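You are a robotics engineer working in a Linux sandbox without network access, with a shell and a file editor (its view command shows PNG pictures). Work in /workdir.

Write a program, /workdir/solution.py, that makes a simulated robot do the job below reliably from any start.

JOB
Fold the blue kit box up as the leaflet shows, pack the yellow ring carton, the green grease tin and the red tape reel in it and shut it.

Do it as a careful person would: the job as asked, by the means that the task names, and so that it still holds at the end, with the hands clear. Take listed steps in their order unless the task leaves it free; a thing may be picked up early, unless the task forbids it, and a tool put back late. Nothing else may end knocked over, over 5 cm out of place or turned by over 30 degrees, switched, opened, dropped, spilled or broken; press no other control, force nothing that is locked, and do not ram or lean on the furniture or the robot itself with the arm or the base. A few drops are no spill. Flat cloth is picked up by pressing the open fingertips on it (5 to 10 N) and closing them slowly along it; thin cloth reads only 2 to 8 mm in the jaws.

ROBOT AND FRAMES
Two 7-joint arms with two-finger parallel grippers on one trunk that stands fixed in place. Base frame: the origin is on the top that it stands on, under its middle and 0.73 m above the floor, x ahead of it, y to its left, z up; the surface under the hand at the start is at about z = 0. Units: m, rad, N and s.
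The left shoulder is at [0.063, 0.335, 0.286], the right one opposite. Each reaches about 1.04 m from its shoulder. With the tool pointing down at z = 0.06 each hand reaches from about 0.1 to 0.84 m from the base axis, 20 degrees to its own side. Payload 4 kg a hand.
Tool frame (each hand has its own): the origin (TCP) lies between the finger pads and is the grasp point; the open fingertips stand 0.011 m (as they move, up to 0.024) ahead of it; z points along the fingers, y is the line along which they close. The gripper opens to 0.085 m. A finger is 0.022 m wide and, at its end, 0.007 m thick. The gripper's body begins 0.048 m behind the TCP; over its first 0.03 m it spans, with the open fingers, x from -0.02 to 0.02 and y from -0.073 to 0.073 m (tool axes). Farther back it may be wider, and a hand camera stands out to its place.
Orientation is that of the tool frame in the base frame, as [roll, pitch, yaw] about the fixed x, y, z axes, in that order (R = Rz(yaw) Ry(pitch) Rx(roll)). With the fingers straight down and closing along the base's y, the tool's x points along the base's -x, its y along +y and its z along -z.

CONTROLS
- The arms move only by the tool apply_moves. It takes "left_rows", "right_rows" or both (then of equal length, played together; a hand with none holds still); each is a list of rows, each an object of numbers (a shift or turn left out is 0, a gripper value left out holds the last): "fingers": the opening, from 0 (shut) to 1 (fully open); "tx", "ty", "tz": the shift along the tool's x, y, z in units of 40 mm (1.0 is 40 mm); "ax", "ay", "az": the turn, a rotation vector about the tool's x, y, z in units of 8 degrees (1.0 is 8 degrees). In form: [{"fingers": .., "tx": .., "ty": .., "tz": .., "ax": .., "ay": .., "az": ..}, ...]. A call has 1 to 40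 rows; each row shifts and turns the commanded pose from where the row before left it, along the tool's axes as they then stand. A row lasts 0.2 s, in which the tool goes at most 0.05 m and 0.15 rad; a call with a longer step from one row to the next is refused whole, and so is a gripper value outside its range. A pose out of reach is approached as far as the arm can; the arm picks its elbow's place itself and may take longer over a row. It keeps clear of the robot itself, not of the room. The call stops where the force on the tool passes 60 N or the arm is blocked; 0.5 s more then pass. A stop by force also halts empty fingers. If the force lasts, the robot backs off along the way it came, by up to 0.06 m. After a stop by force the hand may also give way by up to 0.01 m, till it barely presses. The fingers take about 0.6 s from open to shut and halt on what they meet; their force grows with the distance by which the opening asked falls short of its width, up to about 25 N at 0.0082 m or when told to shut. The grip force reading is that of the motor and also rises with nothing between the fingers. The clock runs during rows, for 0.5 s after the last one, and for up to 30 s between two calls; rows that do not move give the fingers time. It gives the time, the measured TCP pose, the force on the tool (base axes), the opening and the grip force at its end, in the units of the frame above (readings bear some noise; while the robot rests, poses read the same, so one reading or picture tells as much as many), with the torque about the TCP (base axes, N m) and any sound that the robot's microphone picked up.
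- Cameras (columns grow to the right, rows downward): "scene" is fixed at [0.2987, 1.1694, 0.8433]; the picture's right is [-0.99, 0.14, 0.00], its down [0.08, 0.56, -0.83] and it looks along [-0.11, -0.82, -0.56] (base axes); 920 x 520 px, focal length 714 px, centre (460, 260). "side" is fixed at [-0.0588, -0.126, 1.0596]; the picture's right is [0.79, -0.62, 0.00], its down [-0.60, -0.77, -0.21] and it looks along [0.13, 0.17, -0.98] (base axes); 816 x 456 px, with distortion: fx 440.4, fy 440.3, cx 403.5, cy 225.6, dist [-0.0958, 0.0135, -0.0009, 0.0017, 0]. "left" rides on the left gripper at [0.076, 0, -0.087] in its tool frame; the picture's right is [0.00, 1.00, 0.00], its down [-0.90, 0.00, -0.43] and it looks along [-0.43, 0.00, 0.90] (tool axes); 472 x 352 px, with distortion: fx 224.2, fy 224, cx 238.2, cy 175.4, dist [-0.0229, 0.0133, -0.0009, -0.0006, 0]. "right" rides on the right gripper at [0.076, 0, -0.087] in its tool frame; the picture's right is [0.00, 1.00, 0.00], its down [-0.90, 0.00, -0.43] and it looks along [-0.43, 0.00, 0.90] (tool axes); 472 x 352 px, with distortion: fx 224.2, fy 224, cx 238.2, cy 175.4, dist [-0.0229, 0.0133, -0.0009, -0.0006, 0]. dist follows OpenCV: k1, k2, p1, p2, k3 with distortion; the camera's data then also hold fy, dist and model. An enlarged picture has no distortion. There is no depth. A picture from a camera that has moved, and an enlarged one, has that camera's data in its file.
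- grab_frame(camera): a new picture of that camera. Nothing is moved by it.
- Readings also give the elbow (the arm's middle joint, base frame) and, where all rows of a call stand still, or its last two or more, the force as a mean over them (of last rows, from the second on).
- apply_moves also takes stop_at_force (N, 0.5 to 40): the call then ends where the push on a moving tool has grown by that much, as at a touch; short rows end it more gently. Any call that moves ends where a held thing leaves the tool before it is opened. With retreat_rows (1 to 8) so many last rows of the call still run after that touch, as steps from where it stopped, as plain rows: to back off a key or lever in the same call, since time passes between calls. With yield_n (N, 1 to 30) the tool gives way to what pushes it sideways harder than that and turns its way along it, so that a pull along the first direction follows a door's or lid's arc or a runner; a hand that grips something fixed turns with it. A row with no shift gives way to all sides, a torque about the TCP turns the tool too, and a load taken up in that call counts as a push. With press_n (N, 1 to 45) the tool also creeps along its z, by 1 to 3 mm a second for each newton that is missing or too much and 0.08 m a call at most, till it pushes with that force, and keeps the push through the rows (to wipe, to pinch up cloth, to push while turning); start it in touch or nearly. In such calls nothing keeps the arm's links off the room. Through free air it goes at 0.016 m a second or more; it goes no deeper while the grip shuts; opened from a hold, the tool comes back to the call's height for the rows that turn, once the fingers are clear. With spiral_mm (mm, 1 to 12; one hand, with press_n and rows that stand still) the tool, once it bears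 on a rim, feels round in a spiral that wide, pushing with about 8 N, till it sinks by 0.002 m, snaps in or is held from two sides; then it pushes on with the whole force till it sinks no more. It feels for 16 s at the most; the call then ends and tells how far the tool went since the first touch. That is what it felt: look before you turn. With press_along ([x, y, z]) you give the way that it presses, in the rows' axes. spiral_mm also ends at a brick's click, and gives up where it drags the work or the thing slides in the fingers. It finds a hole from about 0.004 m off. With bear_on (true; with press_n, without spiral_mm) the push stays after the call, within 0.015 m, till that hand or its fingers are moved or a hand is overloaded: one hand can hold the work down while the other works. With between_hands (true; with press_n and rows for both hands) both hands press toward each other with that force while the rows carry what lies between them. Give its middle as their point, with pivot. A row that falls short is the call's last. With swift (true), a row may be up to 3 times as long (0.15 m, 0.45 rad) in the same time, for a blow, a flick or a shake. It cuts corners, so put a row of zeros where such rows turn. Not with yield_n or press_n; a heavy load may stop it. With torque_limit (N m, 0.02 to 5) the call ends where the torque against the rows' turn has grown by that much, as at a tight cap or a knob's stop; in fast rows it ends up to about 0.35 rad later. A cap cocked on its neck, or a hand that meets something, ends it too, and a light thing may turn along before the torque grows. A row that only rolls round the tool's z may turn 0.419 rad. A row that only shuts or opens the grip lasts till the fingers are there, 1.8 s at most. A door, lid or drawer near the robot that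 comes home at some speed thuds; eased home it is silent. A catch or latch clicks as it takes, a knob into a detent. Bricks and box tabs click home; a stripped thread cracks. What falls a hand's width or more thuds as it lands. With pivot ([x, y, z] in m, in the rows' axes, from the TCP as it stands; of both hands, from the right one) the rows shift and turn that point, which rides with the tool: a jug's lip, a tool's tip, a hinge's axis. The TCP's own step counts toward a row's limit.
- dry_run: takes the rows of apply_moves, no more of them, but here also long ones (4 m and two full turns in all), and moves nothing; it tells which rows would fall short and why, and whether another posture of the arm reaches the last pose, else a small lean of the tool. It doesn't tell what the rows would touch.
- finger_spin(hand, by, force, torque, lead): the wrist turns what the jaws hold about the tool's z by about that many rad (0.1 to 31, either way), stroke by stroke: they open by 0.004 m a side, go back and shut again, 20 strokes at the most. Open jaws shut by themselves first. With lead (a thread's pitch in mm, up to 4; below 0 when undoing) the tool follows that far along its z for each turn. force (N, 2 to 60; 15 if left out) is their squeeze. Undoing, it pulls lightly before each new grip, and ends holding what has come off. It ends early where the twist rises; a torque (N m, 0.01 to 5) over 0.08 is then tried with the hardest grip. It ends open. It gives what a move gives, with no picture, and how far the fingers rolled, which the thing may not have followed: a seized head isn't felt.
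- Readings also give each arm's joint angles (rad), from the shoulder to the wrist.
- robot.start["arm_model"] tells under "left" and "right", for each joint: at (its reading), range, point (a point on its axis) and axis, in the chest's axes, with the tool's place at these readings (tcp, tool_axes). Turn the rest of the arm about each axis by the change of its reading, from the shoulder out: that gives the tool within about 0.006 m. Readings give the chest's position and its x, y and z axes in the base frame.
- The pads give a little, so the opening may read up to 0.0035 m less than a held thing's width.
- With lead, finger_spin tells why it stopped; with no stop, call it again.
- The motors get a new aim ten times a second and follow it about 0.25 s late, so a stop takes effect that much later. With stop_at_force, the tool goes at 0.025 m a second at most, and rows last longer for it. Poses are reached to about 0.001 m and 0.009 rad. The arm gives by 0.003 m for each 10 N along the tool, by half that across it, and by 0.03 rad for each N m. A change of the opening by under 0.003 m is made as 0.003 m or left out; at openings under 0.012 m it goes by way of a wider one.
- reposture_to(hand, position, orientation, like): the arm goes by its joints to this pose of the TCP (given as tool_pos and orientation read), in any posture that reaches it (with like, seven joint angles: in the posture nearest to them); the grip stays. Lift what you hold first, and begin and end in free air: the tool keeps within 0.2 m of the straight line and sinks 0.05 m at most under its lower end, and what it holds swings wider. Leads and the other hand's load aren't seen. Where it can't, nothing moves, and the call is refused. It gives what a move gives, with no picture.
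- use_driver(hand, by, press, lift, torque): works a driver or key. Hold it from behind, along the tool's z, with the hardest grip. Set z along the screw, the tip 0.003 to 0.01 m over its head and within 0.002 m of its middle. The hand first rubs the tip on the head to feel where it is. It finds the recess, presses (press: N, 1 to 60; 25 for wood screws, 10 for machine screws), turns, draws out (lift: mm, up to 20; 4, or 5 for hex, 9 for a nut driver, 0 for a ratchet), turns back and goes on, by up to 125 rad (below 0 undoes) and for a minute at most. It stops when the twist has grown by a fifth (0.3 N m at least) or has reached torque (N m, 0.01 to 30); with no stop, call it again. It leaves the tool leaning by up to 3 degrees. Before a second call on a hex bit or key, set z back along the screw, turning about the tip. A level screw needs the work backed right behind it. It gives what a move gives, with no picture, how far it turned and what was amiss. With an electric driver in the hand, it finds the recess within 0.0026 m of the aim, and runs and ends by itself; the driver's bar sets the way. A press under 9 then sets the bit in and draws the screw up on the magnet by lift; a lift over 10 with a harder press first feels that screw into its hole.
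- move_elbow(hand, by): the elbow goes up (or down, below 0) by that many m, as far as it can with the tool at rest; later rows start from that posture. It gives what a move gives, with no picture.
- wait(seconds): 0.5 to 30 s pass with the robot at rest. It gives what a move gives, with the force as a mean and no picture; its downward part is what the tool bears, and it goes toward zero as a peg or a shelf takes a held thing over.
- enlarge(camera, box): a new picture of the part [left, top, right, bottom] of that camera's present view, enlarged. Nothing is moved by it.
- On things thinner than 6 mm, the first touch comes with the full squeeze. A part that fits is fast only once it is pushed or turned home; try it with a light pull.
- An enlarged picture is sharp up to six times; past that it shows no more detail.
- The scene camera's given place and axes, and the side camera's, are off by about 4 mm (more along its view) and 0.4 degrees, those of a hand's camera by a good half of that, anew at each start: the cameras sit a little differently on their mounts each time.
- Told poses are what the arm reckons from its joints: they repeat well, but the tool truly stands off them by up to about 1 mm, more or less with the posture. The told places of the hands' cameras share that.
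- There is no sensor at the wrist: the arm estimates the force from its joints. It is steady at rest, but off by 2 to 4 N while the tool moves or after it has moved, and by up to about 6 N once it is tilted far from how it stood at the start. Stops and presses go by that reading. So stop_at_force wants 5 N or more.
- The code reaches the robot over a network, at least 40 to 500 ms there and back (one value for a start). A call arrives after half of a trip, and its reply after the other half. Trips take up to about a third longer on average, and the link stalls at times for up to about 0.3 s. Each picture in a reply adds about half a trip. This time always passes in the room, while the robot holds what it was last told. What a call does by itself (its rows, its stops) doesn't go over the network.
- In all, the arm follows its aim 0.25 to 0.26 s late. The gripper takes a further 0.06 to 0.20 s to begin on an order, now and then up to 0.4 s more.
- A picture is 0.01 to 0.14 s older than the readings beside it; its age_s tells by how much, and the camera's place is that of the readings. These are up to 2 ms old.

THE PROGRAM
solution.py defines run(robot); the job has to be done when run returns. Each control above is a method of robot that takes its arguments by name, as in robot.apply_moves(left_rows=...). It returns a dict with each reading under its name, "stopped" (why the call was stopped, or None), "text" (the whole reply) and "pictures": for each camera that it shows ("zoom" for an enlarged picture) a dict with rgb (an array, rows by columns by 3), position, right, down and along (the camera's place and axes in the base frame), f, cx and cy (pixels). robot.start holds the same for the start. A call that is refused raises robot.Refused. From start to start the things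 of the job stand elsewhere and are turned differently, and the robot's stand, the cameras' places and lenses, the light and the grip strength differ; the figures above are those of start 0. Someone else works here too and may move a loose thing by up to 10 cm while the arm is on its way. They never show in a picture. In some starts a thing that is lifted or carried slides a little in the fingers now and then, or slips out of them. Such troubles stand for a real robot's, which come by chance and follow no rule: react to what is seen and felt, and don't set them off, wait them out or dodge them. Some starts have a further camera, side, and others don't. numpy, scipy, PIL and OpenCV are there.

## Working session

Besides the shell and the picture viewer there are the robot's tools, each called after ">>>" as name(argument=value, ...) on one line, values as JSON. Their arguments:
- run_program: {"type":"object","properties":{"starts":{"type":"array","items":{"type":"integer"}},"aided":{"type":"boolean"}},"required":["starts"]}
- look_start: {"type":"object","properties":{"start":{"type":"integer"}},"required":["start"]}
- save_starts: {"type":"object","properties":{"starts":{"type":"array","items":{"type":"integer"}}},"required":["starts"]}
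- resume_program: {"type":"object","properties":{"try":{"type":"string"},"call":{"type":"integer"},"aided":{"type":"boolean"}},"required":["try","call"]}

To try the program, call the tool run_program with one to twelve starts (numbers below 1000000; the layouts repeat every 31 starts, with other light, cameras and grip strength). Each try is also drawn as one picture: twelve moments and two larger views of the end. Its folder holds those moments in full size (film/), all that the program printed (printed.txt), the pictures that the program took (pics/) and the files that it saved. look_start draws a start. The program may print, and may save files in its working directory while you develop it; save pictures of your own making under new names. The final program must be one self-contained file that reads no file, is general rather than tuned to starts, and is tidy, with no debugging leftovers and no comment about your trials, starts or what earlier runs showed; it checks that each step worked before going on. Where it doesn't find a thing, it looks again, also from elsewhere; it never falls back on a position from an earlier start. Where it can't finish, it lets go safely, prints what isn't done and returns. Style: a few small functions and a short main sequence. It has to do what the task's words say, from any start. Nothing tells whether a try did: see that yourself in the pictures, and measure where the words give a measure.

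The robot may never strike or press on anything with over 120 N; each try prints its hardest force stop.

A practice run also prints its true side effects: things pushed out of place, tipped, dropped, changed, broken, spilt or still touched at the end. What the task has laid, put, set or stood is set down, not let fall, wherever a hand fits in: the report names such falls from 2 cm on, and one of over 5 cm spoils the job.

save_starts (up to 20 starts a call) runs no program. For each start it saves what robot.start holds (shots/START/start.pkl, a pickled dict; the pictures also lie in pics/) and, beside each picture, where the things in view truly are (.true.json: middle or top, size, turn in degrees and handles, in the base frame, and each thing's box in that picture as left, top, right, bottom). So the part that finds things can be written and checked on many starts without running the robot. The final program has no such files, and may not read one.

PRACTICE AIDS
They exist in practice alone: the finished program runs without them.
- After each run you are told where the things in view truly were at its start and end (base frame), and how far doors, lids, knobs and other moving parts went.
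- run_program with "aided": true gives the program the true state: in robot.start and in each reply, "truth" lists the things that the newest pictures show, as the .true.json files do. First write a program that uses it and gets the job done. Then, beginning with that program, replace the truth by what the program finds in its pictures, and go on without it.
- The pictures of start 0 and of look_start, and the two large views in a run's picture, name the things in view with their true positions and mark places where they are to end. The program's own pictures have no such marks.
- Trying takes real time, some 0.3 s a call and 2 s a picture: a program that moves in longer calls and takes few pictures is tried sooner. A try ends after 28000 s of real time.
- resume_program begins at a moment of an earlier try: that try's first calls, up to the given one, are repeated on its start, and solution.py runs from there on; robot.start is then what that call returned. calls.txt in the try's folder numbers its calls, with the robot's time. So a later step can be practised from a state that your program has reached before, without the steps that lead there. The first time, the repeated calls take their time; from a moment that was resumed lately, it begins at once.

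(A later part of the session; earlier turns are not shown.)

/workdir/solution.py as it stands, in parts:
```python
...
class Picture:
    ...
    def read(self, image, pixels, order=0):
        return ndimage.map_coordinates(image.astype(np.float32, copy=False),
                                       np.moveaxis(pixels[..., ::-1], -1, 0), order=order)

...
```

>>> run_program(starts=[279,281,282,284,286,287,288,290,291,293,294,296], aided=false)

```text
start 279: the program ran to its end; ended at 984 s after 415 calls; force stops 0; side effects: none; picture: runs/139_start279/film.png
truly, at the start (base frame, m): blue kit box middle [0.215, 0.14, 0.002], turned -178.0 degrees; yellow ring carton middle [0.239, 0.406, 0.009], turned 128.0 degrees; blue kit box inside top [0.215, 0.138, 0.003], turned -178.0 degrees; green grease tin middle [0.045, -0.195, 0.009], turned 107.0 degrees; red tape reel middle [0.17, -0.266, 0.009], turned 55.0 degrees; leaflet middle [0.489, 0.033, 0.133], turned -87.0 degrees; blue kit box left lid wing middle [0.313, -0.057, 0.002], turned to 0.0 degrees (shut 90.0, open 0.0); blue kit box left back ear middle [0.319, 0.043, 0.002], turned to 0.0 degrees (shut 90.0, open 0.0); blue kit box lid middle [0.221, -0.057, 0.002], turned to 0.0 degrees (shut 90.0, open 0.0); blue kit box lid flap middle [0.224, -0.149, 0.002], turned to 0.0 degrees (shut 90.0, open 0.0); blue kit box left side middle [0.316, 0.143, 0.002], turned to 0.0 degrees (shut 90.0, open 0.0); blue kit box back wall middle [0.218, 0.039, 0.002], turned to -0.0 degrees (shut 90.0, open 0.0); blue kit box left front ear middle [0.313, 0.245, 0.002], turned to 0.0 degrees (shut 90.0, open 0.0); blue kit box right lid wing middle [0.13, -0.062, 0.002], turned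 to 0.0 degrees (shut 90.0, open 0.0); blue kit box right back ear middle [0.118, 0.037, 0.002], turned to 0.0 degrees (shut 90.0, open 0.0)
truly, at the end (base frame, m): blue kit box middle [0.26, 0.252, 0.002], turned -175.0 degrees; yellow ring carton middle [0.259, 0.214, 0.012], turned -175.0 degrees; blue kit box inside top [0.26, 0.251, 0.003], turned -175.0 degrees; green grease tin middle [0.281, 0.282, 0.012], turned 28.0 degrees; red tape reel middle [0.217, 0.277, 0.012], turned 38.0 degrees; blue kit box wall top middle [0.253, 0.331, 0.04], turned to 93.5 degrees (shut 90.0, open 0.0); blue kit box left front ear middle [0.31, 0.335, 0.021], turned to 89.5 degrees (shut 90.0, open 0.0); blue kit box left lid wing middle [0.334, 0.254, 0.026], turned to 99.8 degrees (shut 90.0, open 0.0); blue kit box lid middle [0.26, 0.245, 0.041], turned to 93.1 degrees (shut 90.0, open 0.0); blue kit box left side middle [0.341, 0.259, 0.021], turned to 89.6 degrees (shut 90.0, open 0.0); blue kit box lid flap middle [0.254, 0.322, 0.026], turned to 86.0 degrees (shut 90.0, open 0.0); blue kit box front wall middle [0.253, 0.334, 0.021], turned to 89.2 degrees (shut 90.0, open 0.0); blue kit box inner wall middle [0.253, 0.327, 0.021], turned to 85.5 degrees (shut 90.0, open 0.0); blue kit box left back ear middle [0.326, 0.179, 0.021], turned to 89.2 degrees (shut 90.0, open 0.0); blue kit box right front ear middle [0.196, 0.325, 0.021], turned to 89.5 degrees (shut 90.0, open 0.0); blue kit box back wall middle [0.267, 0.17, 0.021], turned to 86.8 degrees (shut 90.0, open 0.0)
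truly, parts that move: blue kit box left lid wing turns from 90 (shut) to 0 (open) degrees: 0 at the start, 0 to 168.3 on the way, 99.8 at the end; blue kit box left back ear turns from 90 (shut) to 0 (open) degrees: 0 at the start, -40.1 to 90 on the way, 89.2 at the end; blue kit box lid turns from 90 (shut) to 0 (open) degrees: 0 at the start, -0.4 to 93.1 on the way, 93.1 at the end; blue kit box lid flap turns from 90 (shut) to 0 (open) degrees: 0 at the start, 0 to 104.5 on the way, 86 at the end; blue kit box left side turns from 90 (shut) to 0 (open) degrees: 0 at the start, 0 to 145.3 on the way, 89.6 at the end; blue kit box back wall turns from 90 (shut) to 0 (open) degrees: -0 at the start, -0.3 to 90.7 on the way, 86.8 at the end; blue kit box left front ear turns from 90 (shut) to 0 (open) degrees: 0 at the start, -40.1 to 91.1 on the way, 89.5 at the end; blue kit box right lid wing turns from 90 (shut) to 0 (open) degrees: 0 at the start, 0 to 161.1 on the way, 90.9 at the end
Trouble: the ring carton is not in the fingers
The box is folded, packed and shut.

start 281: the program ran to its end; ended at 1143 s after 499 calls; force stops 0; side effects: none; picture: runs/139_start281/film.png
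truly, at the start (base frame, m): blue kit box middle [0.107, -0.17, 0.002], turned 164.0 degrees; yellow ring carton middle [0.179, 0.061, 0.009], turned -179.0 degrees; blue kit box inside top [0.107, -0.171, 0.003], turned 164.0 degrees; green grease tin middle [0.151, -0.65, 0.009], turned 105.0 degrees; red tape reel middle [0.276, -0.556, 0.009], turned -164.0 degrees; leaflet middle [0.436, -0.208, 0.133], turned -87.0 degrees; blue kit box left front ear middle [0.232, -0.099, 0.002], turned to 0.0 degrees (shut 90.0, open 0.0)
truly, at the end (base frame, m): blue kit box middle [0.259, 0.122, 0.002], turned 76.0 degrees; yellow ring carton middle [0.223, 0.131, 0.012], turned 76.0 degrees; blue kit box inside top [0.257, 0.122, 0.003], turned 76.0 degrees; green grease tin middle [0.277, 0.087, 0.012], turned -15.0 degrees; leaflet middle [0.464, 0.63, 0.133], turned -90.0 degrees; leaflet middle [0.436, -0.208, 0.133], turned -87.0 degrees
truly, parts that move: blue kit box left front ear turns from 90 (shut) to 0 (open) degrees: 0 at the start, -39.4 to 90.1 on the way, 89.5 at the end; blue kit box left lid wing turns from 90 (shut) to 0 (open) degrees: 0 at the start, 0 to 163.1 on the way, 96.1 at the end; blue kit box left side turns from 90 (shut) to 0 (open) degrees: 0 at the start, 0 to 144.4 on the way, 90.4 at the end; blue kit box front wall turns from 90 (shut) to 0 (open) degrees: -0 at the start, -0 to 90.7 on the way, 89.3 at the end; blue kit box wall top turns from 90 (shut) to 0 (open) degrees: 0 at the start, 0 to 95 on the way, 94.7 at the end; blue kit box left back ear turns from 90 (shut) to 0 (open) degrees: 0 at the start, -39.4 to 100.8 on the way, 89.3 at the end; blue kit box inner wall turns from 90 (shut) to 0 (open) degrees: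 0 at the start, 0 to 100.7 on the way, 84.3 at the end; blue kit box lid flap turns from 90 (shut) to 0 (open) degrees: 0 at the start, 0 to 106.4 on the way, 85.9 at the end
Trouble: the ring carton is not in the fingers
The box is folded, packed and shut.

start 282: the program ran to its end; ended at 698 s after 356 calls; force stops 0; side effects: none; picture: runs/139_start282/film.png
truly, at the start (base frame, m): blue kit box middle [0.362, -0.31, 0.002], turned -130.0 degrees; yellow ring carton middle [-0.007, -0.235, 0.009], turned 156.0 degrees; blue kit box inside top [0.363, -0.311, 0.003], turned -130.0 degrees; green grease tin middle [0.348, -0.586, 0.009], turned -23.0 degrees; red tape reel middle [0.452, -0.605, 0.009], turned -134.0 degrees; leaflet middle [0.46, -0.005, 0.133], turned -42.0 degrees; blue kit box left front ear middle [0.348, -0.166, 0.002], turned to 0.0 degrees (shut 90.0, open 0.0); blue kit box right back ear middle [0.375, -0.451, 0.002], turned to 0.0 degrees (shut 90.0, open 0.0); blue kit box right lid wing middle [0.457, -0.508, 0.002], turned to 0.0 degrees (shut 90.0, open 0.0); blue kit box back wall middle [0.44, -0.374, 0.002], turned to -0.0 degrees (shut 90.0, open 0.0); blue kit box lid middle [0.513, -0.436, 0.002], turned to 0.0 degrees (shut 90.0, open 0.0); blue kit box right side middle [0.297, -0.387, 0.002], turned to 0.0 degrees (shut 90.0, open 0.0); blue kit box left side middle [0.427, -0.232, 0.002], turned to 0.0 degrees (shut 90.0, open 0.0); blue kit box inner wall middle [0.249, -0.216, 0.002], turned to 0.0 degrees (shut 90.0, open 0.0); blue kit box wall top middle [0.266, -0.23, 0.002], turned to 0.0 degrees (shut 90.0, open 0.0); blue kit box lid flap middle [0.584, -0.494, 0.002], turned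 to 0.0 degrees (shut 90.0, open 0.0)
truly, at the end (base frame, m): blue kit box middle [0.438, -0.319, 0.002], turned 63.0 degrees; yellow ring carton middle [0.404, -0.306, 0.012], turned 63.0 degrees; blue kit box inside top [0.436, -0.318, 0.003], turned 63.0 degrees; leaflet middle [0.46, -0.005, 0.133], turned -42.0 degrees
truly, parts that move: blue kit box left front ear turns from 90 (shut) to 0 (open) degrees: 0 at the start, -40.8 to 91.4 on the way, 89.5 at the end; blue kit box right back ear turns from 90 (shut) to 0 (open) degrees: 0 at the start, -42 to 91 on the way, 89.3 at the end; blue kit box right lid wing turns from 90 (shut) to 0 (open) degrees: 0 at the start, 0 to 161 on the way, 93.5 at the end; blue kit box back wall turns from 90 (shut) to 0 (open) degrees: -0 at the start, -0.2 to 90.7 on the way, 86.7 at the end; blue kit box lid turns from 90 (shut) to 0 (open) degrees: 0 at the start, -0.5 to 93 on the way, 93 at the end; blue kit box right side turns from 90 (shut) to 0 (open) degrees: 0 at the start, 0 to 148.7 on the way, 89.9 at the end; blue kit box left side turns from 90 (shut) to 0 (open) degrees: 0 at the start, 0 to 145.6 on the way, 89.8 at the end; blue kit box inner wall turns from 90 (shut) to 0 (open) degrees: 0 at the start, 0 to 100.6 on the way, 85.4 at the end
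The box is folded, packed and shut.

start 284: the program ran to its end; ended at 771 s after 367 calls; force stops 0; side effects: none; picture: runs/139_start284/film.png
truly, at the start (base frame, m): blue kit box middle [0.328, -0.334, 0.002], turned -166.0 degrees; yellow ring carton middle [0.131, -0.06, 0.009], turned 167.0 degrees; blue kit box inside top [0.328, -0.336, 0.003], turned -166.0 degrees; green grease tin middle [0.609, -0.382, 0.009], turned -56.0 degrees; red tape reel middle [0.568, -0.585, 0.009], turned -146.0 degrees; leaflet middle [0.443, -0.052, 0.133], turned -57.0 degrees; blue kit box lid flap middle [0.397, -0.615, 0.002], turned to 0.0 degrees (shut 90.0, open 0.0); blue kit box lid middle [0.375, -0.526, 0.002], turned to 0.0 degrees (shut 90.0, open 0.0); blue kit box right lid wing middle [0.286, -0.55, 0.002], turned to 0.0 degrees (shut 90.0, open 0.0); blue kit box left lid wing middle [0.465, -0.506, 0.002], turned to 0.0 degrees (shut 90.0, open 0.0); blue kit box back wall middle [0.352, -0.433, 0.002], turned to -0.0 degrees (shut 90.0, open 0.0); blue kit box right back ear middle [0.254, -0.456, 0.002], turned to 0.0 degrees (shut 90.0, open 0.0); blue kit box left back ear middle [0.45, -0.408, 0.002], turned to 0.0 degrees (shut 90.0, open 0.0); blue kit box inner wall middle [0.292, -0.192, 0.002], turned to 0.0 degrees (shut 90.0, open 0.0); blue kit box left front ear middle [0.401, -0.211, 0.002], turned to 0.0 degrees (shut 90.0, open 0.0); blue kit box wall top middle [0.298, -0.214, 0.002], turned to 0.0 degrees (shut 90.0, open 0.0)
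truly, at the end (base frame, m): blue kit box middle [0.321, -0.309, 0.002], turned -149.0 degrees; yellow ring carton middle [0.342, -0.344, 0.012], turned -148.0 degrees; blue kit box inside top [0.322, -0.31, 0.003], turned -149.0 degrees; green grease tin middle [0.328, -0.276, 0.012], turned -33.0 degrees; red tape reel middle [0.273, -0.307, 0.012], turned -61.0 degrees; blue kit box wall top middle [0.28, -0.242, 0.04], turned to 93.6 degrees (shut 90.0, open 0.0); blue kit box left front ear middle [0.329, -0.212, 0.021], turned to 89.5 degrees (shut 90.0, open 0.0); blue kit box lid flap middle [0.284, -0.249, 0.025], turned to 85.9 degrees (shut 90.0, open 0.0); blue kit box front wall middle [0.278, -0.239, 0.021], turned to 89.2 degrees (shut 90.0, open 0.0); blue kit box inner wall middle [0.282, -0.245, 0.021], turned to 85.4 degrees (shut 90.0, open 0.0); blue kit box lid middle [0.325, -0.315, 0.04], turned to 93.2 degrees (shut 90.0, open 0.0); leaflet middle [0.443, -0.052, 0.133], turned -57.0 degrees; blue kit box left lid wing middle [0.388, -0.273, 0.026], turned to 93.6 degrees (shut 90.0, open 0.0); blue kit box left side middle [0.39, -0.266, 0.021], turned to 89.9 degrees (shut 90.0, open 0.0); blue kit box right front ear middle [0.231, -0.272, 0.021], turned to 89.5 degrees (shut 90.0, open 0.0); blue kit box left back ear middle [0.412, -0.345, 0.021], turned to 89.3 degrees (shut 90.0, open 0.0)
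truly, parts that move: blue kit box lid flap turns from 90 (shut) to 0 (open) degrees: 0 at the start, 0 to 102.2 on the way, 85.9 at the end; blue kit box lid turns from 90 (shut) to 0 (open) degrees: 0 at the start, -0.5 to 93.2 on the way, 93.2 at the end; blue kit box right lid wing turns from 90 (shut) to 0 (open) degrees: 0 at the start, 0 to 166.4 on the way, 95.9 at the end; blue kit box left lid wing turns from 90 (shut) to 0 (open) degrees: 0 at the start, 0 to 163.1 on the way, 93.6 at the end; blue kit box back wall turns from 90 (shut) to 0 (open) degrees: -0 at the start, -0.2 to 90.7 on the way, 86.8 at the end; blue kit box right back ear turns from 90 (shut) to 0 (open) degrees: 0 at the start, -42 to 93.8 on the way, 89.3 at the end; blue kit box left back ear turns from 90 (shut) to 0 (open) degrees: 0 at the start, -34.9 to 96.7 on the way, 89.3 at the end; blue kit box inner wall turns from 90 (shut) to 0 (open) degrees: 0 at the start, 0 to 100.8 on the way, 85.4 at the end
The box is folded, packed and shut.

start 286: the program ran to its end; ended at 679 s after 349 calls; force stops 0; side effects: none; picture: runs/139_start286/film.png
truly, at the start (base frame, m): blue kit box middle [0.246, -0.23, 0.002], turned -128.0 degrees; yellow ring carton middle [0.014, -0.212, 0.009], turned -115.0 degrees; blue kit box inside top [0.248, -0.231, 0.003], turned -128.0 degrees; green grease tin middle [0.476, -0.517, 0.009], turned -178.0 degrees; red tape reel middle [0.577, -0.588, 0.009], turned -39.0 degrees; leaflet middle [0.426, -0.027, 0.133], turned -43.0 degrees; blue kit box lid flap middle [0.474, -0.408, 0.002], turned to 0.0 degrees (shut 90.0, open 0.0); blue kit box right lid wing middle [0.348, -0.425, 0.002], turned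 to 0.0 degrees (shut 90.0, open 0.0); blue kit box lid middle [0.402, -0.351, 0.002], turned to 0.0 degrees (shut 90.0, open 0.0); blue kit box left back ear middle [0.388, -0.212, 0.002], turned to 0.0 degrees (shut 90.0, open 0.0); blue kit box right back ear middle [0.264, -0.371, 0.002], turned to 0.0 degrees (shut 90.0, open 0.0); blue kit box left lid wing middle [0.46, -0.28, 0.002], turned to 0.0 degrees (shut 90.0, open 0.0); blue kit box back wall middle [0.326, -0.292, 0.002], turned to -0.0 degrees (shut 90.0, open 0.0); blue kit box left side middle [0.308, -0.15, 0.002], turned to 0.0 degrees (shut 90.0, open 0.0); blue kit box left front ear middle [0.227, -0.088, 0.002], turned to 0.0 degrees (shut 90.0, open 0.0); blue kit box right side middle [0.184, -0.31, 0.002], turned to 0.0 degrees (shut 90.0, open 0.0)
truly, at the end (base frame, m): blue kit box middle [0.258, -0.278, 0.002], turned -131.0 degrees; yellow ring carton middle [0.287, -0.306, 0.012], turned -132.0 degrees; blue kit box inside top [0.26, -0.279, 0.003], turned -131.0 degrees; green grease tin middle [0.254, -0.24, 0.012], turned -82.0 degrees; red tape reel middle [0.214, -0.296, 0.012], turned 73.0 degrees; leaflet middle [0.426, -0.027, 0.133], turned -43.0 degrees; blue kit box right back ear middle [0.278, -0.375, 0.021], turned to 89.3 degrees (shut 90.0, open 0.0); blue kit box right lid wing middle [0.212, -0.338, 0.026], turned to 96.5 degrees (shut 90.0, open 0.0)
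truly, parts that move: blue kit box lid flap turns from 90 (shut) to 0 (open) degrees: 0 at the start, 0 to 98.2 on the way, 86.1 at the end; blue kit box right lid wing turns from 90 (shut) to 0 (open) degrees: 0 at the start, 0 to 167.6 on the way, 96.5 at the end; blue kit box lid turns from 90 (shut) to 0 (open) degrees: 0 at the start, -0.5 to 93 on the way, 93 at the end; blue kit box left back ear turns from 90 (shut) to 0 (open) degrees: 0 at the start, -41.3 to 91.1 on the way, 89.2 at the end; blue kit box right back ear turns from 90 (shut) to 0 (open) degrees: 0 at the start, -42 to 91.3 on the way, 89.3 at the end; blue kit box left lid wing turns from 90 (shut) to 0 (open) degrees: 0 at the start, 0 to 154.3 on the way, 89.7 at the end; blue kit box back wall turns from 90 (shut) to 0 (open) degrees: -0 at the start, -0.2 to 90.7 on the way, 86.7 at the end; blue kit box left side turns from 90 (shut) to 0 (open) degrees: 0 at the start, 0 to 146 on the way, 89.6 at the end
The box is folded, packed and shut.

start 287: the program ran to its end; ended at 772 s after 344 calls; force stops 0; side effects: none; picture: runs/139_start287/film.png
truly, at the start (base frame, m): blue kit box middle [0.214, 0.049, 0.002], turned -172.0 degrees; yellow ring carton middle [0.186, 0.325, 0.009], turned 36.0 degrees; blue kit box inside top [0.214, 0.047, 0.003], turned -172.0 degrees; green grease tin middle [0.176, -0.363, 0.009], turned 133.0 degrees; red tape reel middle [0.038, -0.222, 0.009], turned 64.0 degrees; leaflet middle [0.511, -0.101, 0.133], turned -90.0 degrees; blue kit box left front ear middle [0.3, 0.164, 0.002], turned to 0.0 degrees (shut 90.0, open 0.0); blue kit box left side middle [0.314, 0.063, 0.002], turned to 0.0 degrees (shut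 90.0, open 0.0); blue kit box left back ear middle [0.327, -0.037, 0.002], turned to 0.0 degrees (shut 90.0, open 0.0); blue kit box front wall middle [0.2, 0.149, 0.002], turned to -0.0 degrees (shut 90.0, open 0.0); blue kit box wall top middle [0.197, 0.172, 0.002], turned to 0.0 degrees (shut 90.0, open 0.0); blue kit box inner wall middle [0.194, 0.194, 0.002], turned to 0.0 degrees (shut 90.0, open 0.0); blue kit box left lid wing middle [0.332, -0.137, 0.002], turned to 0.0 degrees (shut 90.0, open 0.0); blue kit box lid flap middle [0.253, -0.237, 0.002], turned to 0.0 degrees (shut 90.0, open 0.0); blue kit box lid middle [0.241, -0.147, 0.002], turned to 0.0 degrees (shut 90.0, open 0.0); blue kit box back wall middle [0.228, -0.052, 0.002], turned to -0.0 degrees (shut 90.0, open 0.0)
truly, at the end (base frame, m): blue kit box middle [0.291, -0.028, 0.002], turned 173.0 degrees; yellow ring carton middle [0.283, -0.067, 0.012], turned -7.0 degrees; green grease tin middle [0.326, 0.002, 0.012], turned -18.0 degrees; red tape reel middle [0.253, -0.004, 0.012], turned -35.0 degrees; leaflet middle [0.511, -0.101, 0.133], turned -90.0 degrees; leaflet middle [0.514, 0.88, 0.133], turned -90.0 degrees
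truly, parts that move: blue kit box left front ear turns from 90 (shut) to 0 (open) degrees: 0 at the start, -41.7 to 90 on the way, 89.5 at the end; blue kit box left side turns from 90 (shut) to 0 (open) degrees: 0 at the start, 0 to 150.8 on the way, 91.9 at the end; blue kit box left back ear turns from 90 (shut) to 0 (open) degrees: 0 at the start, -41.7 to 92.9 on the way, 89.4 at the end; blue kit box front wall turns from 90 (shut) to 0 (open) degrees: -0 at the start, -0 to 90.7 on the way, 89.3 at the end; blue kit box wall top turns from 90 (shut) to 0 (open) degrees: 0 at the start, 0 to 95 on the way, 94.7 at the end; blue kit box inner wall turns from 90 (shut) to 0 (open) degrees: 0 at the start, 0 to 110.1 on the way, 84.3 at the end; blue kit box left lid wing turns from 90 (shut) to 0 (open) degrees: 0 at the start, 0 to 159.9 on the way, 91.4 at the end; blue kit box lid flap turns from 90 (shut) to 0 (open) degrees: 0 at the start, 0 to 104.5 on the way, 85.9 at the end
The box is folded, packed and shut.

start 288: the program ran to its end; ended at 809 s after 358 calls; force stops 0; side effects: none; picture: runs/139_start288/film.png
truly, at the start (base frame, m): blue kit box middle [0.326, -0.297, 0.002], turned -107.0 degrees; yellow ring carton middle [0.057, -0.175, 0.009], turned -28.0 degrees; blue kit box inside top [0.328, -0.298, 0.003], turned -107.0 degrees; green grease tin middle [0.556, -0.514, 0.009], turned -82.0 degrees; red tape reel middle [0.365, -0.577, 0.009], turned -142.0 degrees; leaflet middle [0.45, -0.027, 0.133], turned -37.0 degrees; blue kit box right lid wing middle [0.491, -0.442, 0.002], turned to 0.0 degrees (shut 90.0, open 0.0); blue kit box right back ear middle [0.394, -0.422, 0.002], turned to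 0.0 degrees (shut 90.0, open 0.0); blue kit box lid middle [0.515, -0.353, 0.002], turned to 0.0 degrees (shut 90.0, open 0.0); blue kit box back wall middle [0.423, -0.326, 0.002], turned to -0.0 degrees (shut 90.0, open 0.0); blue kit box right side middle [0.297, -0.394, 0.002], turned to 0.0 degrees (shut 90.0, open 0.0); blue kit box left back ear middle [0.451, -0.229, 0.002], turned to 0.0 degrees (shut 90.0, open 0.0); blue kit box left lid wing middle [0.544, -0.266, 0.002], turned to 0.0 degrees (shut 90.0, open 0.0); blue kit box lid flap middle [0.603, -0.38, 0.002], turned to 0.0 degrees (shut 90.0, open 0.0); blue kit box left side middle [0.355, -0.2, 0.002], turned to 0.0 degrees (shut 90.0, open 0.0); blue kit box right front ear middle [0.199, -0.365, 0.002], turned to 0.0 degrees (shut 90.0, open 0.0)
truly, at the end (base frame, m): blue kit box middle [0.337, -0.234, 0.002], turned -140.0 degrees; blue kit box inside top [0.338, -0.235, 0.003], turned -140.0 degrees; green grease tin middle [0.337, -0.202, 0.012], turned -52.0 degrees; red tape reel middle [0.292, -0.245, 0.012], turned -99.0 degrees; leaflet middle [0.45, -0.027, 0.133], turned -37.0 degrees; blue kit box right back ear middle [0.342, -0.332, 0.02], turned to 89.3 degrees (shut 90.0, open 0.0); blue kit box back wall middle [0.39, -0.297, 0.021], turned to 86.7 degrees (shut 90.0, open 0.0)
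truly, parts that move: blue kit box right lid wing turns from 90 (shut) to 0 (open) degrees: 0 at the start, 0 to 165 on the way, 93.3 at the end; blue kit box right back ear turns from 90 (shut) to 0 (open) degrees: 0 at the start, -42.2 to 94.1 on the way, 89.3 at the end; blue kit box lid turns from 90 (shut) to 0 (open) degrees: 0 at the start, -0.6 to 93.4 on the way, 93.4 at the end; blue kit box back wall turns from 90 (shut) to 0 (open) degrees: -0 at the start, -0.2 to 90.7 on the way, 86.7 at the end; blue kit box right side turns from 90 (shut) to 0 (open) degrees: 0 at the start, 0 to 150.3 on the way, 91.2 at the end; blue kit box left back ear turns from 90 (shut) to 0 (open) degrees: 0 at the start, -41.3 to 90.7 on the way, 89.3 at the end; blue kit box left lid wing turns from 90 (shut) to 0 (open) degrees: 0 at the start, 0 to 151.2 on the way, 89.7 at the end; blue kit box lid flap turns from 90 (shut) to 0 (open) degrees: 0 at the start, 0 to 104.1 on the way, 85.7 at the end
Trouble: the tape reel is not in the fingers
The box is folded, packed and shut.

start 290: the program ran to its end; ended at 930 s after 414 calls; force stops 0; side effects: none; picture: runs/139_start290/film.png
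truly, at the start (base frame, m): blue kit box middle [0.229, 0.183, 0.002], turned 165.0 degrees; yellow ring carton middle [0.18, 0.537, 0.009], turned 111.0 degrees; blue kit box inside top [0.229, 0.181, 0.003], turned 165.0 degrees; green grease tin middle [0.291, -0.16, 0.009], turned -126.0 degrees; red tape reel middle [0.099, -0.174, 0.009], turned 41.0 degrees; blue kit box left back ear middle [0.3, 0.059, 0.002], turned to 0.0 degrees (shut 90.0, open 0.0); blue kit box left side middle [0.327, 0.156, 0.002], turned to 0.0 degrees (shut 90.0, open 0.0); leaflet middle [0.503, 0.247, 0.133], turned -87.0 degrees; blue kit box left lid wing middle [0.266, -0.034, 0.002], turned to 0.0 degrees (shut 90.0, open 0.0); blue kit box back wall middle [0.203, 0.085, 0.002], turned to -0.0 degrees (shut 90.0, open 0.0); blue kit box lid middle [0.178, -0.008, 0.002], turned to 0.0 degrees (shut 90.0, open 0.0); blue kit box left front ear middle [0.354, 0.255, 0.002], turned to 0.0 degrees (shut 90.0, open 0.0); white wheel adapter middle [0.295, 0.8, 0.03], turned -20.0 degrees; blue kit box front wall middle [0.256, 0.281, 0.002], turned to -0.0 degrees (shut 90.0, open 0.0); blue kit box lid flap middle [0.154, -0.096, 0.002], turned to 0.0 degrees (shut 90.0, open 0.0); blue kit box right back ear middle [0.106, 0.112, 0.002], turned to 0.0 degrees (shut 90.0, open 0.0)
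truly, at the end (base frame, m): blue kit box middle [0.268, 0.194, 0.002], turned -175.0 degrees; blue kit box inside top [0.268, 0.192, 0.003], turned -175.0 degrees; green grease tin middle [0.29, 0.221, 0.012], turned -88.0 degrees; red tape reel middle [0.227, 0.22, 0.012], turned -62.0 degrees; white wheel adapter middle [0.295, 0.8, 0.03], turned -20.0 degrees
truly, parts that move: blue kit box left back ear turns from 90 (shut) to 0 (open) degrees: 0 at the start, -37.2 to 90 on the way, 89.2 at the end; blue kit box left side turns from 90 (shut) to 0 (open) degrees: 0 at the start, 0 to 145.6 on the way, 89.8 at the end; blue kit box left lid wing turns from 90 (shut) to 0 (open) degrees: 0 at the start, 0 to 165.9 on the way, 99.4 at the end; blue kit box back wall turns from 90 (shut) to 0 (open) degrees: -0 at the start, -0.2 to 90.7 on the way, 86.8 at the end; blue kit box lid turns from 90 (shut) to 0 (open) degrees: 0 at the start, -0.4 to 93.3 on the way, 93.3 at the end; blue kit box left front ear turns from 90 (shut) to 0 (open) degrees: 0 at the start, -37.2 to 92.3 on the way, 89.5 at the end; blue kit box front wall turns from 90 (shut) to 0 (open) degrees: -0 at the start, -0 to 90.8 on the way, 89.2 at the end; blue kit box lid flap turns from 90 (shut) to 0 (open) degrees: 0 at the start, 0 to 104 on the way, 85.9 at the end
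The box is folded, packed and shut.

start 291: the program ran to its end; ended at 771 s after 381 calls; force stops 0; side effects: none; picture: runs/139_start291/film.png
truly, at the start (base frame, m): blue kit box middle [0.229, -0.37, 0.002], turned -131.0 degrees; yellow ring carton middle [0.053, -0.154, 0.009], turned 156.0 degrees; blue kit box inside top [0.23, -0.371, 0.003], turned -131.0 degrees; green grease tin middle [0.611, -0.403, 0.009], turned -173.0 degrees; red tape reel middle [0.452, -0.687, 0.009], turned -151.0 degrees; leaflet middle [0.446, -0.026, 0.133], turned -49.0 degrees; blue kit box left lid wing middle [0.439, -0.434, 0.002], turned to 0.0 degrees (shut 90.0, open 0.0); blue kit box lid middle [0.377, -0.501, 0.002], turned to 0.0 degrees (shut 90.0, open 0.0); blue kit box lid flap middle [0.445, -0.561, 0.002], turned to 0.0 degrees (shut 90.0, open 0.0); blue kit box left back ear middle [0.371, -0.361, 0.002], turned to 0.0 degrees (shut 90.0, open 0.0); blue kit box back wall middle [0.305, -0.437, 0.002], turned to -0.0 degrees (shut 90.0, open 0.0); blue kit box right lid wing middle [0.318, -0.571, 0.002], turned to 0.0 degrees (shut 90.0, open 0.0); blue kit box right back ear middle [0.238, -0.512, 0.002], turned to 0.0 degrees (shut 90.0, open 0.0); blue kit box left side middle [0.296, -0.294, 0.002], turned to 0.0 degrees (shut 90.0, open 0.0); blue kit box right side middle [0.162, -0.446, 0.002], turned to 0.0 degrees (shut 90.0, open 0.0)
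truly, at the end (base frame, m): blue kit box middle [0.332, -0.322, 0.002], turned -167.0 degrees; blue kit box inside top [0.333, -0.323, 0.003], turned -167.0 degrees; green grease tin middle [0.351, -0.292, 0.012], turned 84.0 degrees; red tape reel middle [0.297, -0.304, 0.012], turned -121.0 degrees; blue kit box right back ear middle [0.293, -0.412, 0.021], turned to 89.3 degrees (shut 90.0, open 0.0); blue kit box wall top middle [0.315, -0.245, 0.04], turned to 93.6 degrees (shut 90.0, open 0.0); blue kit box right lid wing middle [0.26, -0.343, 0.026], turned to 97.1 degrees (shut 90.0, open 0.0); blue kit box right side middle [0.253, -0.34, 0.021], turned to 90.9 degrees (shut 90.0, open 0.0); blue kit box lid middle [0.334, -0.329, 0.04], turned to 93.2 degrees (shut 90.0, open 0.0); blue kit box lid flap middle [0.316, -0.253, 0.025], turned to 85.9 degrees (shut 90.0, open 0.0); blue kit box inner wall middle [0.315, -0.249, 0.021], turned to 85.4 degrees (shut 90.0, open 0.0); blue kit box front wall middle [0.314, -0.242, 0.021], turned to 89.2 degrees (shut 90.0, open 0.0); blue kit box back wall middle [0.351, -0.402, 0.021], turned to 86.8 degrees (shut 90.0, open 0.0); blue kit box left lid wing middle [0.406, -0.309, 0.026], turned to 99.7 degrees (shut 90.0, open 0.0); blue kit box left side middle [0.412, -0.303, 0.021], turned to 89.8 degrees (shut 90.0, open 0.0); leaflet middle [0.446, -0.026, 0.133], turned -49.0 degrees
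truly, parts that move: blue kit box left lid wing turns from 90 (shut) to 0 (open) degrees: 0 at the start, 0 to 168.8 on the way, 99.7 at the end; blue kit box lid turns from 90 (shut) to 0 (open) degrees: 0 at the start, -0.6 to 93.2 on the way, 93.2 at the end; blue kit box lid flap turns from 90 (shut) to 0 (open) degrees: 0 at the start, 0 to 106.7 on the way, 85.9 at the end; blue kit box left back ear turns from 90 (shut) to 0 (open) degrees: 0 at the start, -40.7 to 92.5 on the way, 89.3 at the end; blue kit box back wall turns from 90 (shut) to 0 (open) degrees: -0 at the start, -0.4 to 90.7 on the way, 86.8 at the end; blue kit box right lid wing turns from 90 (shut) to 0 (open) degrees: 0 at the start, 0 to 167.2 on the way, 97.1 at the end; blue kit box right back ear turns from 90 (shut) to 0 (open) degrees: 0 at the start, -42 to 97.6 on the way, 89.3 at the end; blue kit box left side turns from 90 (shut) to 0 (open) degrees: 0 at the start, 0 to 145.5 on the way, 89.8 at the end
The box is folded, packed and shut.

start 293: the program ran to its end; ended at 1043 s after 433 calls; force stops 0; side effects: none; picture: runs/139_start293/film.png
truly, at the start (base frame, m): blue kit box middle [0.15, -0.143, 0.002], turned 176.0 degrees; yellow ring carton middle [0.14, 0.153, 0.009], turned -41.0 degrees; blue kit box inside top [0.15, -0.144, 0.003], turned 176.0 degrees; green grease tin middle [0.098, -0.57, 0.009], turned 134.0 degrees; red tape reel middle [-0.002, -0.47, 0.009], turned -51.0 degrees; blue kit box left front ear middle [0.257, -0.047, 0.002], turned to 0.0 degrees (shut 90.0, open 0.0); leaflet middle [0.445, -0.283, 0.133], turned -97.0 degrees; blue kit box left side middle [0.251, -0.149, 0.002], turned to 0.0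 degrees (shut 90.0, open 0.0); blue kit box wall top middle [0.157, -0.019, 0.002], turned to 0.0 degrees (shut 90.0, open 0.0); blue kit box front wall middle [0.156, -0.041, 0.002], turned to -0.0 degrees (shut 90.0, open 0.0); blue kit box inner wall middle [0.159, 0.004, 0.002], turned to 0.0 degrees (shut 90.0, open 0.0); blue kit box left back ear middle [0.244, -0.249, 0.002], turned to 0.0 degrees (shut 90.0, open 0.0); blue kit box back wall middle [0.143, -0.244, 0.002], turned to -0.0 degrees (shut 90.0, open 0.0); blue kit box right front ear middle [0.055, -0.034, 0.002], turned to 0.0 degrees (shut 90.0, open 0.0); blue kit box left lid wing middle [0.229, -0.348, 0.002], turned to 0.0 degrees (shut 90.0, open 0.0); blue kit box right side middle [0.049, -0.136, 0.002], turned to 0.0 degrees (shut 90.0, open 0.0)
truly, at the end (base frame, m): blue kit box middle [0.27, 0.08, 0.002], turned 69.0 degrees; yellow ring carton middle [0.234, 0.095, 0.012], turned -110.0 degrees; blue kit box inside top [0.268, 0.08, 0.003], turned 69.0 degrees; green grease tin middle [0.29, 0.042, 0.012], turned 69.0 degrees; red tape reel middle [0.306, 0.108, 0.012], turned -144.0 degrees; leaflet middle [0.445, -0.283, 0.133], turned -97.0 degrees; white wheel adapter middle [0.295, 0.4, 0.03], turned -20.0 degrees; blue kit box right lid wing middle [0.292, 0.152, 0.026], turned to 94.4 degrees (shut 90.0, open 0.0); blue kit box right side middle [0.298, 0.156, 0.021], turned to 89.9 degrees (shut 90.0, open 0.0); leaflet middle [0.514, 0.68, 0.133], turned -90.0 degrees
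truly, parts that move: blue kit box left front ear turns from 90 (shut) to 0 (open) degrees: 0 at the start, -40.4 to 90.2 on the way, 89.5 at the end; blue kit box left side turns from 90 (shut) to 0 (open) degrees: 0 at the start, 0 to 145.4 on the way, 89.7 at the end; blue kit box wall top turns from 90 (shut) to 0 (open) degrees: 0 at the start, 0 to 95 on the way, 94.8 at the end; blue kit box front wall turns from 90 (shut) to 0 (open) degrees: -0 at the start, -0 to 90.7 on the way, 89.3 at the end; blue kit box inner wall turns from 90 (shut) to 0 (open) degrees: 0 at the start, 0 to 102.2 on the way, 84.1 at the end; blue kit box left back ear turns from 90 (shut) to 0 (open) degrees: 0 at the start, -40.5 to 97.6 on the way, 89.2 at the end; blue kit box back wall turns from 90 (shut) to 0 (open) degrees: -0 at the start, -0.2 to 90.7 on the way, 86.7 at the end; blue kit box right front ear turns from 90 (shut) to 0 (open) degrees: 0 at the start, -41.4 to 91.6 on the way, 89.5 at the end
Trouble: the tape reel is not in the fingers
The box is folded, packed and shut.

start 294: the program ran to its end; ended at 631 s after 321 calls; force stops 0; side effects: none; picture: runs/139_start294/film.png
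truly, at the start (base frame, m): blue kit box middle [0.182, 0.123, 0.002], turned -177.0 degrees; yellow ring carton middle [0.303, 0.365, 0.009], turned -122.0 degrees; blue kit box inside top [0.182, 0.122, 0.003], turned -177.0 degrees; green grease tin middle [0.04, -0.179, 0.009], turned -93.0 degrees; red tape reel middle [0.27, -0.253, 0.009], turned -14.0 degrees; leaflet middle [0.524, 0.071, 0.133], turned -88.0 degrees; blue kit box left lid wing middle [0.283, -0.072, 0.002], turned to 0.0 degrees (shut 90.0, open 0.0); blue kit box left front ear middle [0.279, 0.23, 0.002], turned to 0.0 degrees (shut 90.0, open 0.0); blue kit box left back ear middle [0.287, 0.027, 0.002], turned to 0.0 degrees (shut 90.0, open 0.0); blue kit box left side middle [0.283, 0.128, 0.002], turned to 0.0 degrees (shut 90.0, open 0.0); blue kit box lid middle [0.191, -0.074, 0.002], turned to 0.0 degrees (shut 90.0, open 0.0); blue kit box lid flap middle [0.195, -0.165, 0.002], turned to 0.0 degrees (shut 90.0, open 0.0); blue kit box back wall middle [0.187, 0.022, 0.002], turned to -0.0 degrees (shut 90.0, open 0.0); blue kit box inner wall middle [0.176, 0.27, 0.002], turned to 0.0 degrees (shut 90.0, open 0.0); blue kit box wall top middle [0.177, 0.247, 0.002], turned to 0.0 degrees (shut 90.0, open 0.0); blue kit box front wall middle [0.178, 0.224, 0.002], turned to -0.0 degrees (shut 90.0, open 0.0)
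truly, at the end (base frame, m): blue kit box middle [0.287, 0.16, 0.002], turned 178.0 degrees; yellow ring carton middle [0.285, 0.119, 0.012], turned 177.0 degrees; blue kit box inside top [0.287, 0.158, 0.003], turned 178.0 degrees; green grease tin middle [0.309, 0.171, 0.012], turned -69.0 degrees; blue kit box wall top middle [0.29, 0.238, 0.04], turned to 94.8 degrees (shut 90.0, open 0.0); blue kit box lid flap middle [0.29, 0.23, 0.026], turned to 86.1 degrees (shut 90.0, open 0.0); blue kit box front wall middle [0.29, 0.242, 0.021], turned to 89.3 degrees (shut 90.0, open 0.0); blue kit box inner wall middle [0.29, 0.234, 0.021], turned to 84.2 degrees (shut 90.0, open 0.0); blue kit box left lid wing middle [0.363, 0.152, 0.026], turned to 96.2 degrees (shut 90.0, open 0.0); blue kit box left side middle [0.369, 0.157, 0.021], turned to 90.9 degrees (shut 90.0, open 0.0); blue kit box lid middle [0.287, 0.153, 0.041], turned to 93.0 degrees (shut 90.0, open 0.0); leaflet middle [0.534, 0.076, 0.133], turned -85.0 degrees
truly, parts that move: blue kit box left lid wing turns from 90 (shut) to 0 (open) degrees: 0 at the start, 0 to 168.7 on the way, 96.2 at the end; blue kit box left front ear turns from 90 (shut) to 0 (open) degrees: 0 at the start, -41.5 to 90 on the way, 89.5 at the end; blue kit box left back ear turns from 90 (shut) to 0 (open) degrees: 0 at the start, -41.5 to 90.1 on the way, 89.3 at the end; blue kit box left side turns from 90 (shut) to 0 (open) degrees: 0 at the start, 0 to 150.7 on the way, 90.9 at the end; blue kit box lid turns from 90 (shut) to 0 (open) degrees: 0 at the start, -0.7 to 93 on the way, 93 at the end; blue kit box lid flap turns from 90 (shut) to 0 (open) degrees: 0 at the start, 0 to 102.5 on the way, 86.1 at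 the end; blue kit box back wall turns from 90 (shut) to 0 (open) degrees: -0 at the start, -0.3 to 90.7 on the way, 86.7 at the end; blue kit box inner wall turns from 90 (shut) to 0 (open) degrees: 0 at the start, 0 to 103.6 on the way, 84.2 at the end
The box is folded, packed and shut.

start 296: the program ran to its end; ended at 732 s after 363 calls; force stops 0; side effects: none; picture: runs/139_start296/film.png
truly, at the start (base frame, m): blue kit box middle [0.282, 0.291, 0.002], turned -176.0 degrees; yellow ring carton middle [0.094, 0.575, 0.009], turned 171.0 degrees; blue kit box inside top [0.282, 0.289, 0.003], turned -176.0 degrees; green grease tin middle [0.144, -0.191, 0.009], turned -84.0 degrees; red tape reel middle [0.154, -0.035, 0.009], turned -101.0 degrees; leaflet middle [0.51, 0.136, 0.133], turned -92.0 degrees; blue kit box left lid wing middle [0.386, 0.097, 0.002], turned to 0.0 degrees (shut 90.0, open 0.0); blue kit box lid flap middle [0.3, 0.003, 0.002], turned to 0.0 degrees (shut 90.0, open 0.0); blue kit box lid middle [0.295, 0.094, 0.002], turned to 0.0 degrees (shut 90.0, open 0.0); white wheel adapter middle [0.295, 0.8, 0.03], turned -20.0 degrees; blue kit box left back ear middle [0.389, 0.197, 0.002], turned to 0.0 degrees (shut 90.0, open 0.0); blue kit box right lid wing middle [0.203, 0.086, 0.002], turned to 0.0 degrees (shut 90.0, open 0.0); blue kit box back wall middle [0.289, 0.19, 0.002], turned to -0.0 degrees (shut 90.0, open 0.0); blue kit box left front ear middle [0.377, 0.399, 0.002], turned to 0.0 degrees (shut 90.0, open 0.0); blue kit box inner wall middle [0.273, 0.437, 0.002], turned to 0.0 degrees (shut 90.0, open 0.0); blue kit box wall top middle [0.274, 0.415, 0.002], turned to 0.0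 degrees (shut 90.0, open 0.0)
truly, at the end (base frame, m): blue kit box middle [0.306, 0.174, 0.002], turned 178.0 degrees; yellow ring carton middle [0.3, 0.134, 0.012], turned -2.0 degrees; green grease tin middle [0.326, 0.191, 0.012], turned -73.0 degrees; red tape reel middle [0.268, 0.194, 0.012], turned -161.0 degrees
truly, parts that move: blue kit box left lid wing turns from 90 (shut) to 0 (open) degrees: 0 at the start, 0 to 165.5 on the way, 93.9 at the end; blue kit box lid flap turns from 90 (shut) to 0 (open) degrees: 0 at the start, 0 to 108.2 on the way, 86.2 at the end; blue kit box lid turns from 90 (shut) to 0 (open) degrees: 0 at the start, -0.6 to 92.9 on the way, 92.9 at the end; blue kit box left back ear turns from 90 (shut) to 0 (open) degrees: 0 at the start, -44.6 to 91 on the way, 89.3 at the end; blue kit box right lid wing turns from 90 (shut) to 0 (open) degrees: 0 at the start, 0 to 166.1 on the way, 96.5 at the end; blue kit box back wall turns from 90 (shut) to 0 (open) degrees: -0 at the start, -0.2 to 90.7 on the way, 86.7 at the end; blue kit box left front ear turns from 90 (shut) to 0 (open) degrees: 0 at the start, -44.7 to 94 on the way, 89.5 at the end; blue kit box inner wall turns from 90 (shut) to 0 (open) degrees: 0 at the start, 0 to 99.4 on the way, 84.2 at the end
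The box is folded, packed and shut.
```

```bash
cd /workdir; python verify.py m.png 139_start279:0.26:0.252 139_start281:0.259:0.122 139_start282:0.438:-0.319 139_start284:0.321:-0.309 139_start286:0.258:-0.278 139_start287:0.291:-0.028 139_start288:0.337:-0.234 139_start290:0.268:0.194 139_start291:0.332:-0.322 139_start293:0.27:0.08 139_start294:0.287:0.16 139_start296:0.306:0.174
cmp solution.py final_v3.py && cmp solution.py runs/139_start296/solution.py && echo same
grep -n "open(\|pickle\|truth\|print(\|import \|#" solution.py | cut -c1-130
python - <<'EOF'
import ast,collections
src=open('/workdir/solution.py').read(); t=ast.parse(src)
used=collections.Counter([n.id for n in ast.walk(t) if isinstance(n,ast.Name) and isinstance(n.ctx,ast.Load)]+[n.attr for n in ast.walk(t) if isinstance(n,ast.Attribute) and isinstance(n.ctx,ast.Load)])
defs=[n.name for n in ast.walk(t) if isinstance(n,(ast.FunctionDef,ast.ClassDef))]+[n.id for n in ast.walk(t) if isinstance(n,ast.Name) and isinstance(n.ctx,ast.Store)]+[n.attr for n in ast.walk(t) if isinstance(n,ast.Attribute) and isinstance(n.ctx,ast.Store)]
print('unused:',sorted({d for d in defs if not used[d]}))
EOF
```

```text
same
6:import re
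7:from collections import Counter, namedtuple
8:from contextlib import suppress
9:from functools import cached_property, partial
10:from types import SimpleNamespace
12:import cv2
13:import numpy as np
14:from scipy import ndimage
15:from scipy.optimize import least_squares
16:from scipy.spatial.transform import Rotation
28:# ---------------------------------------------------------------- geometry
123:# ---------------------------------------------------------------- the arms
208:# ---------------------------------------------------------------- the box and what goes in it
331:# ---------------------------------------------------------------- pictures
421:# ---------------------------------------------------------------- finding the box
617:# ---------------------------------------------------------------- finding the items
696:# ---------------------------------------------------------------- the room
810:# ---------------------------------------------------------------- moving the arms
943:# ---------------------------------------------------------------- what the robot knows
994:# ---------------------------------------------------------------- planning
1339:# ---------------------------------------------------------------- folding
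1647:# ---------------------------------------------------------------- moving the box and the items
1789:# ---------------------------------------------------------------- checking
1998:# ---------------------------------------------------------------- doing the work
2148:            print("Trouble:", str(trouble)[:110])
2166:    print(f"Gave up ({reason}). Not done: {', '.join(left)}.")
2178:    print("The box is folded, packed and shut.")
unused: ['_', '__doc__', '__init__', 'run']
```

View /workdir/m.png

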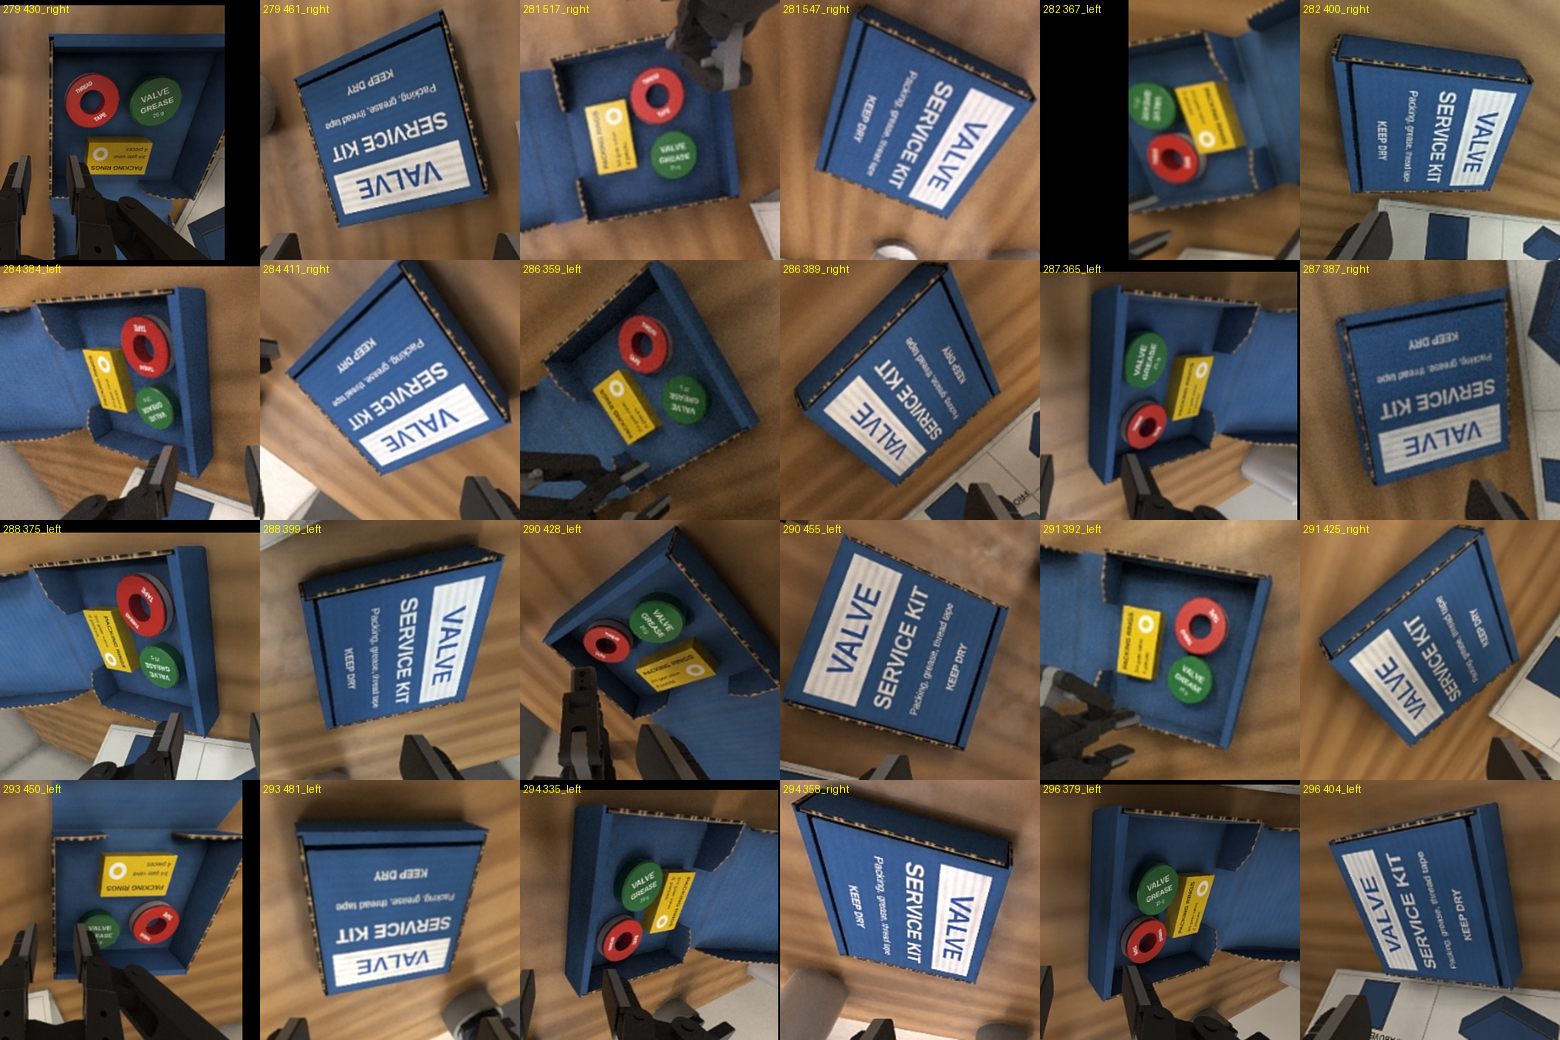

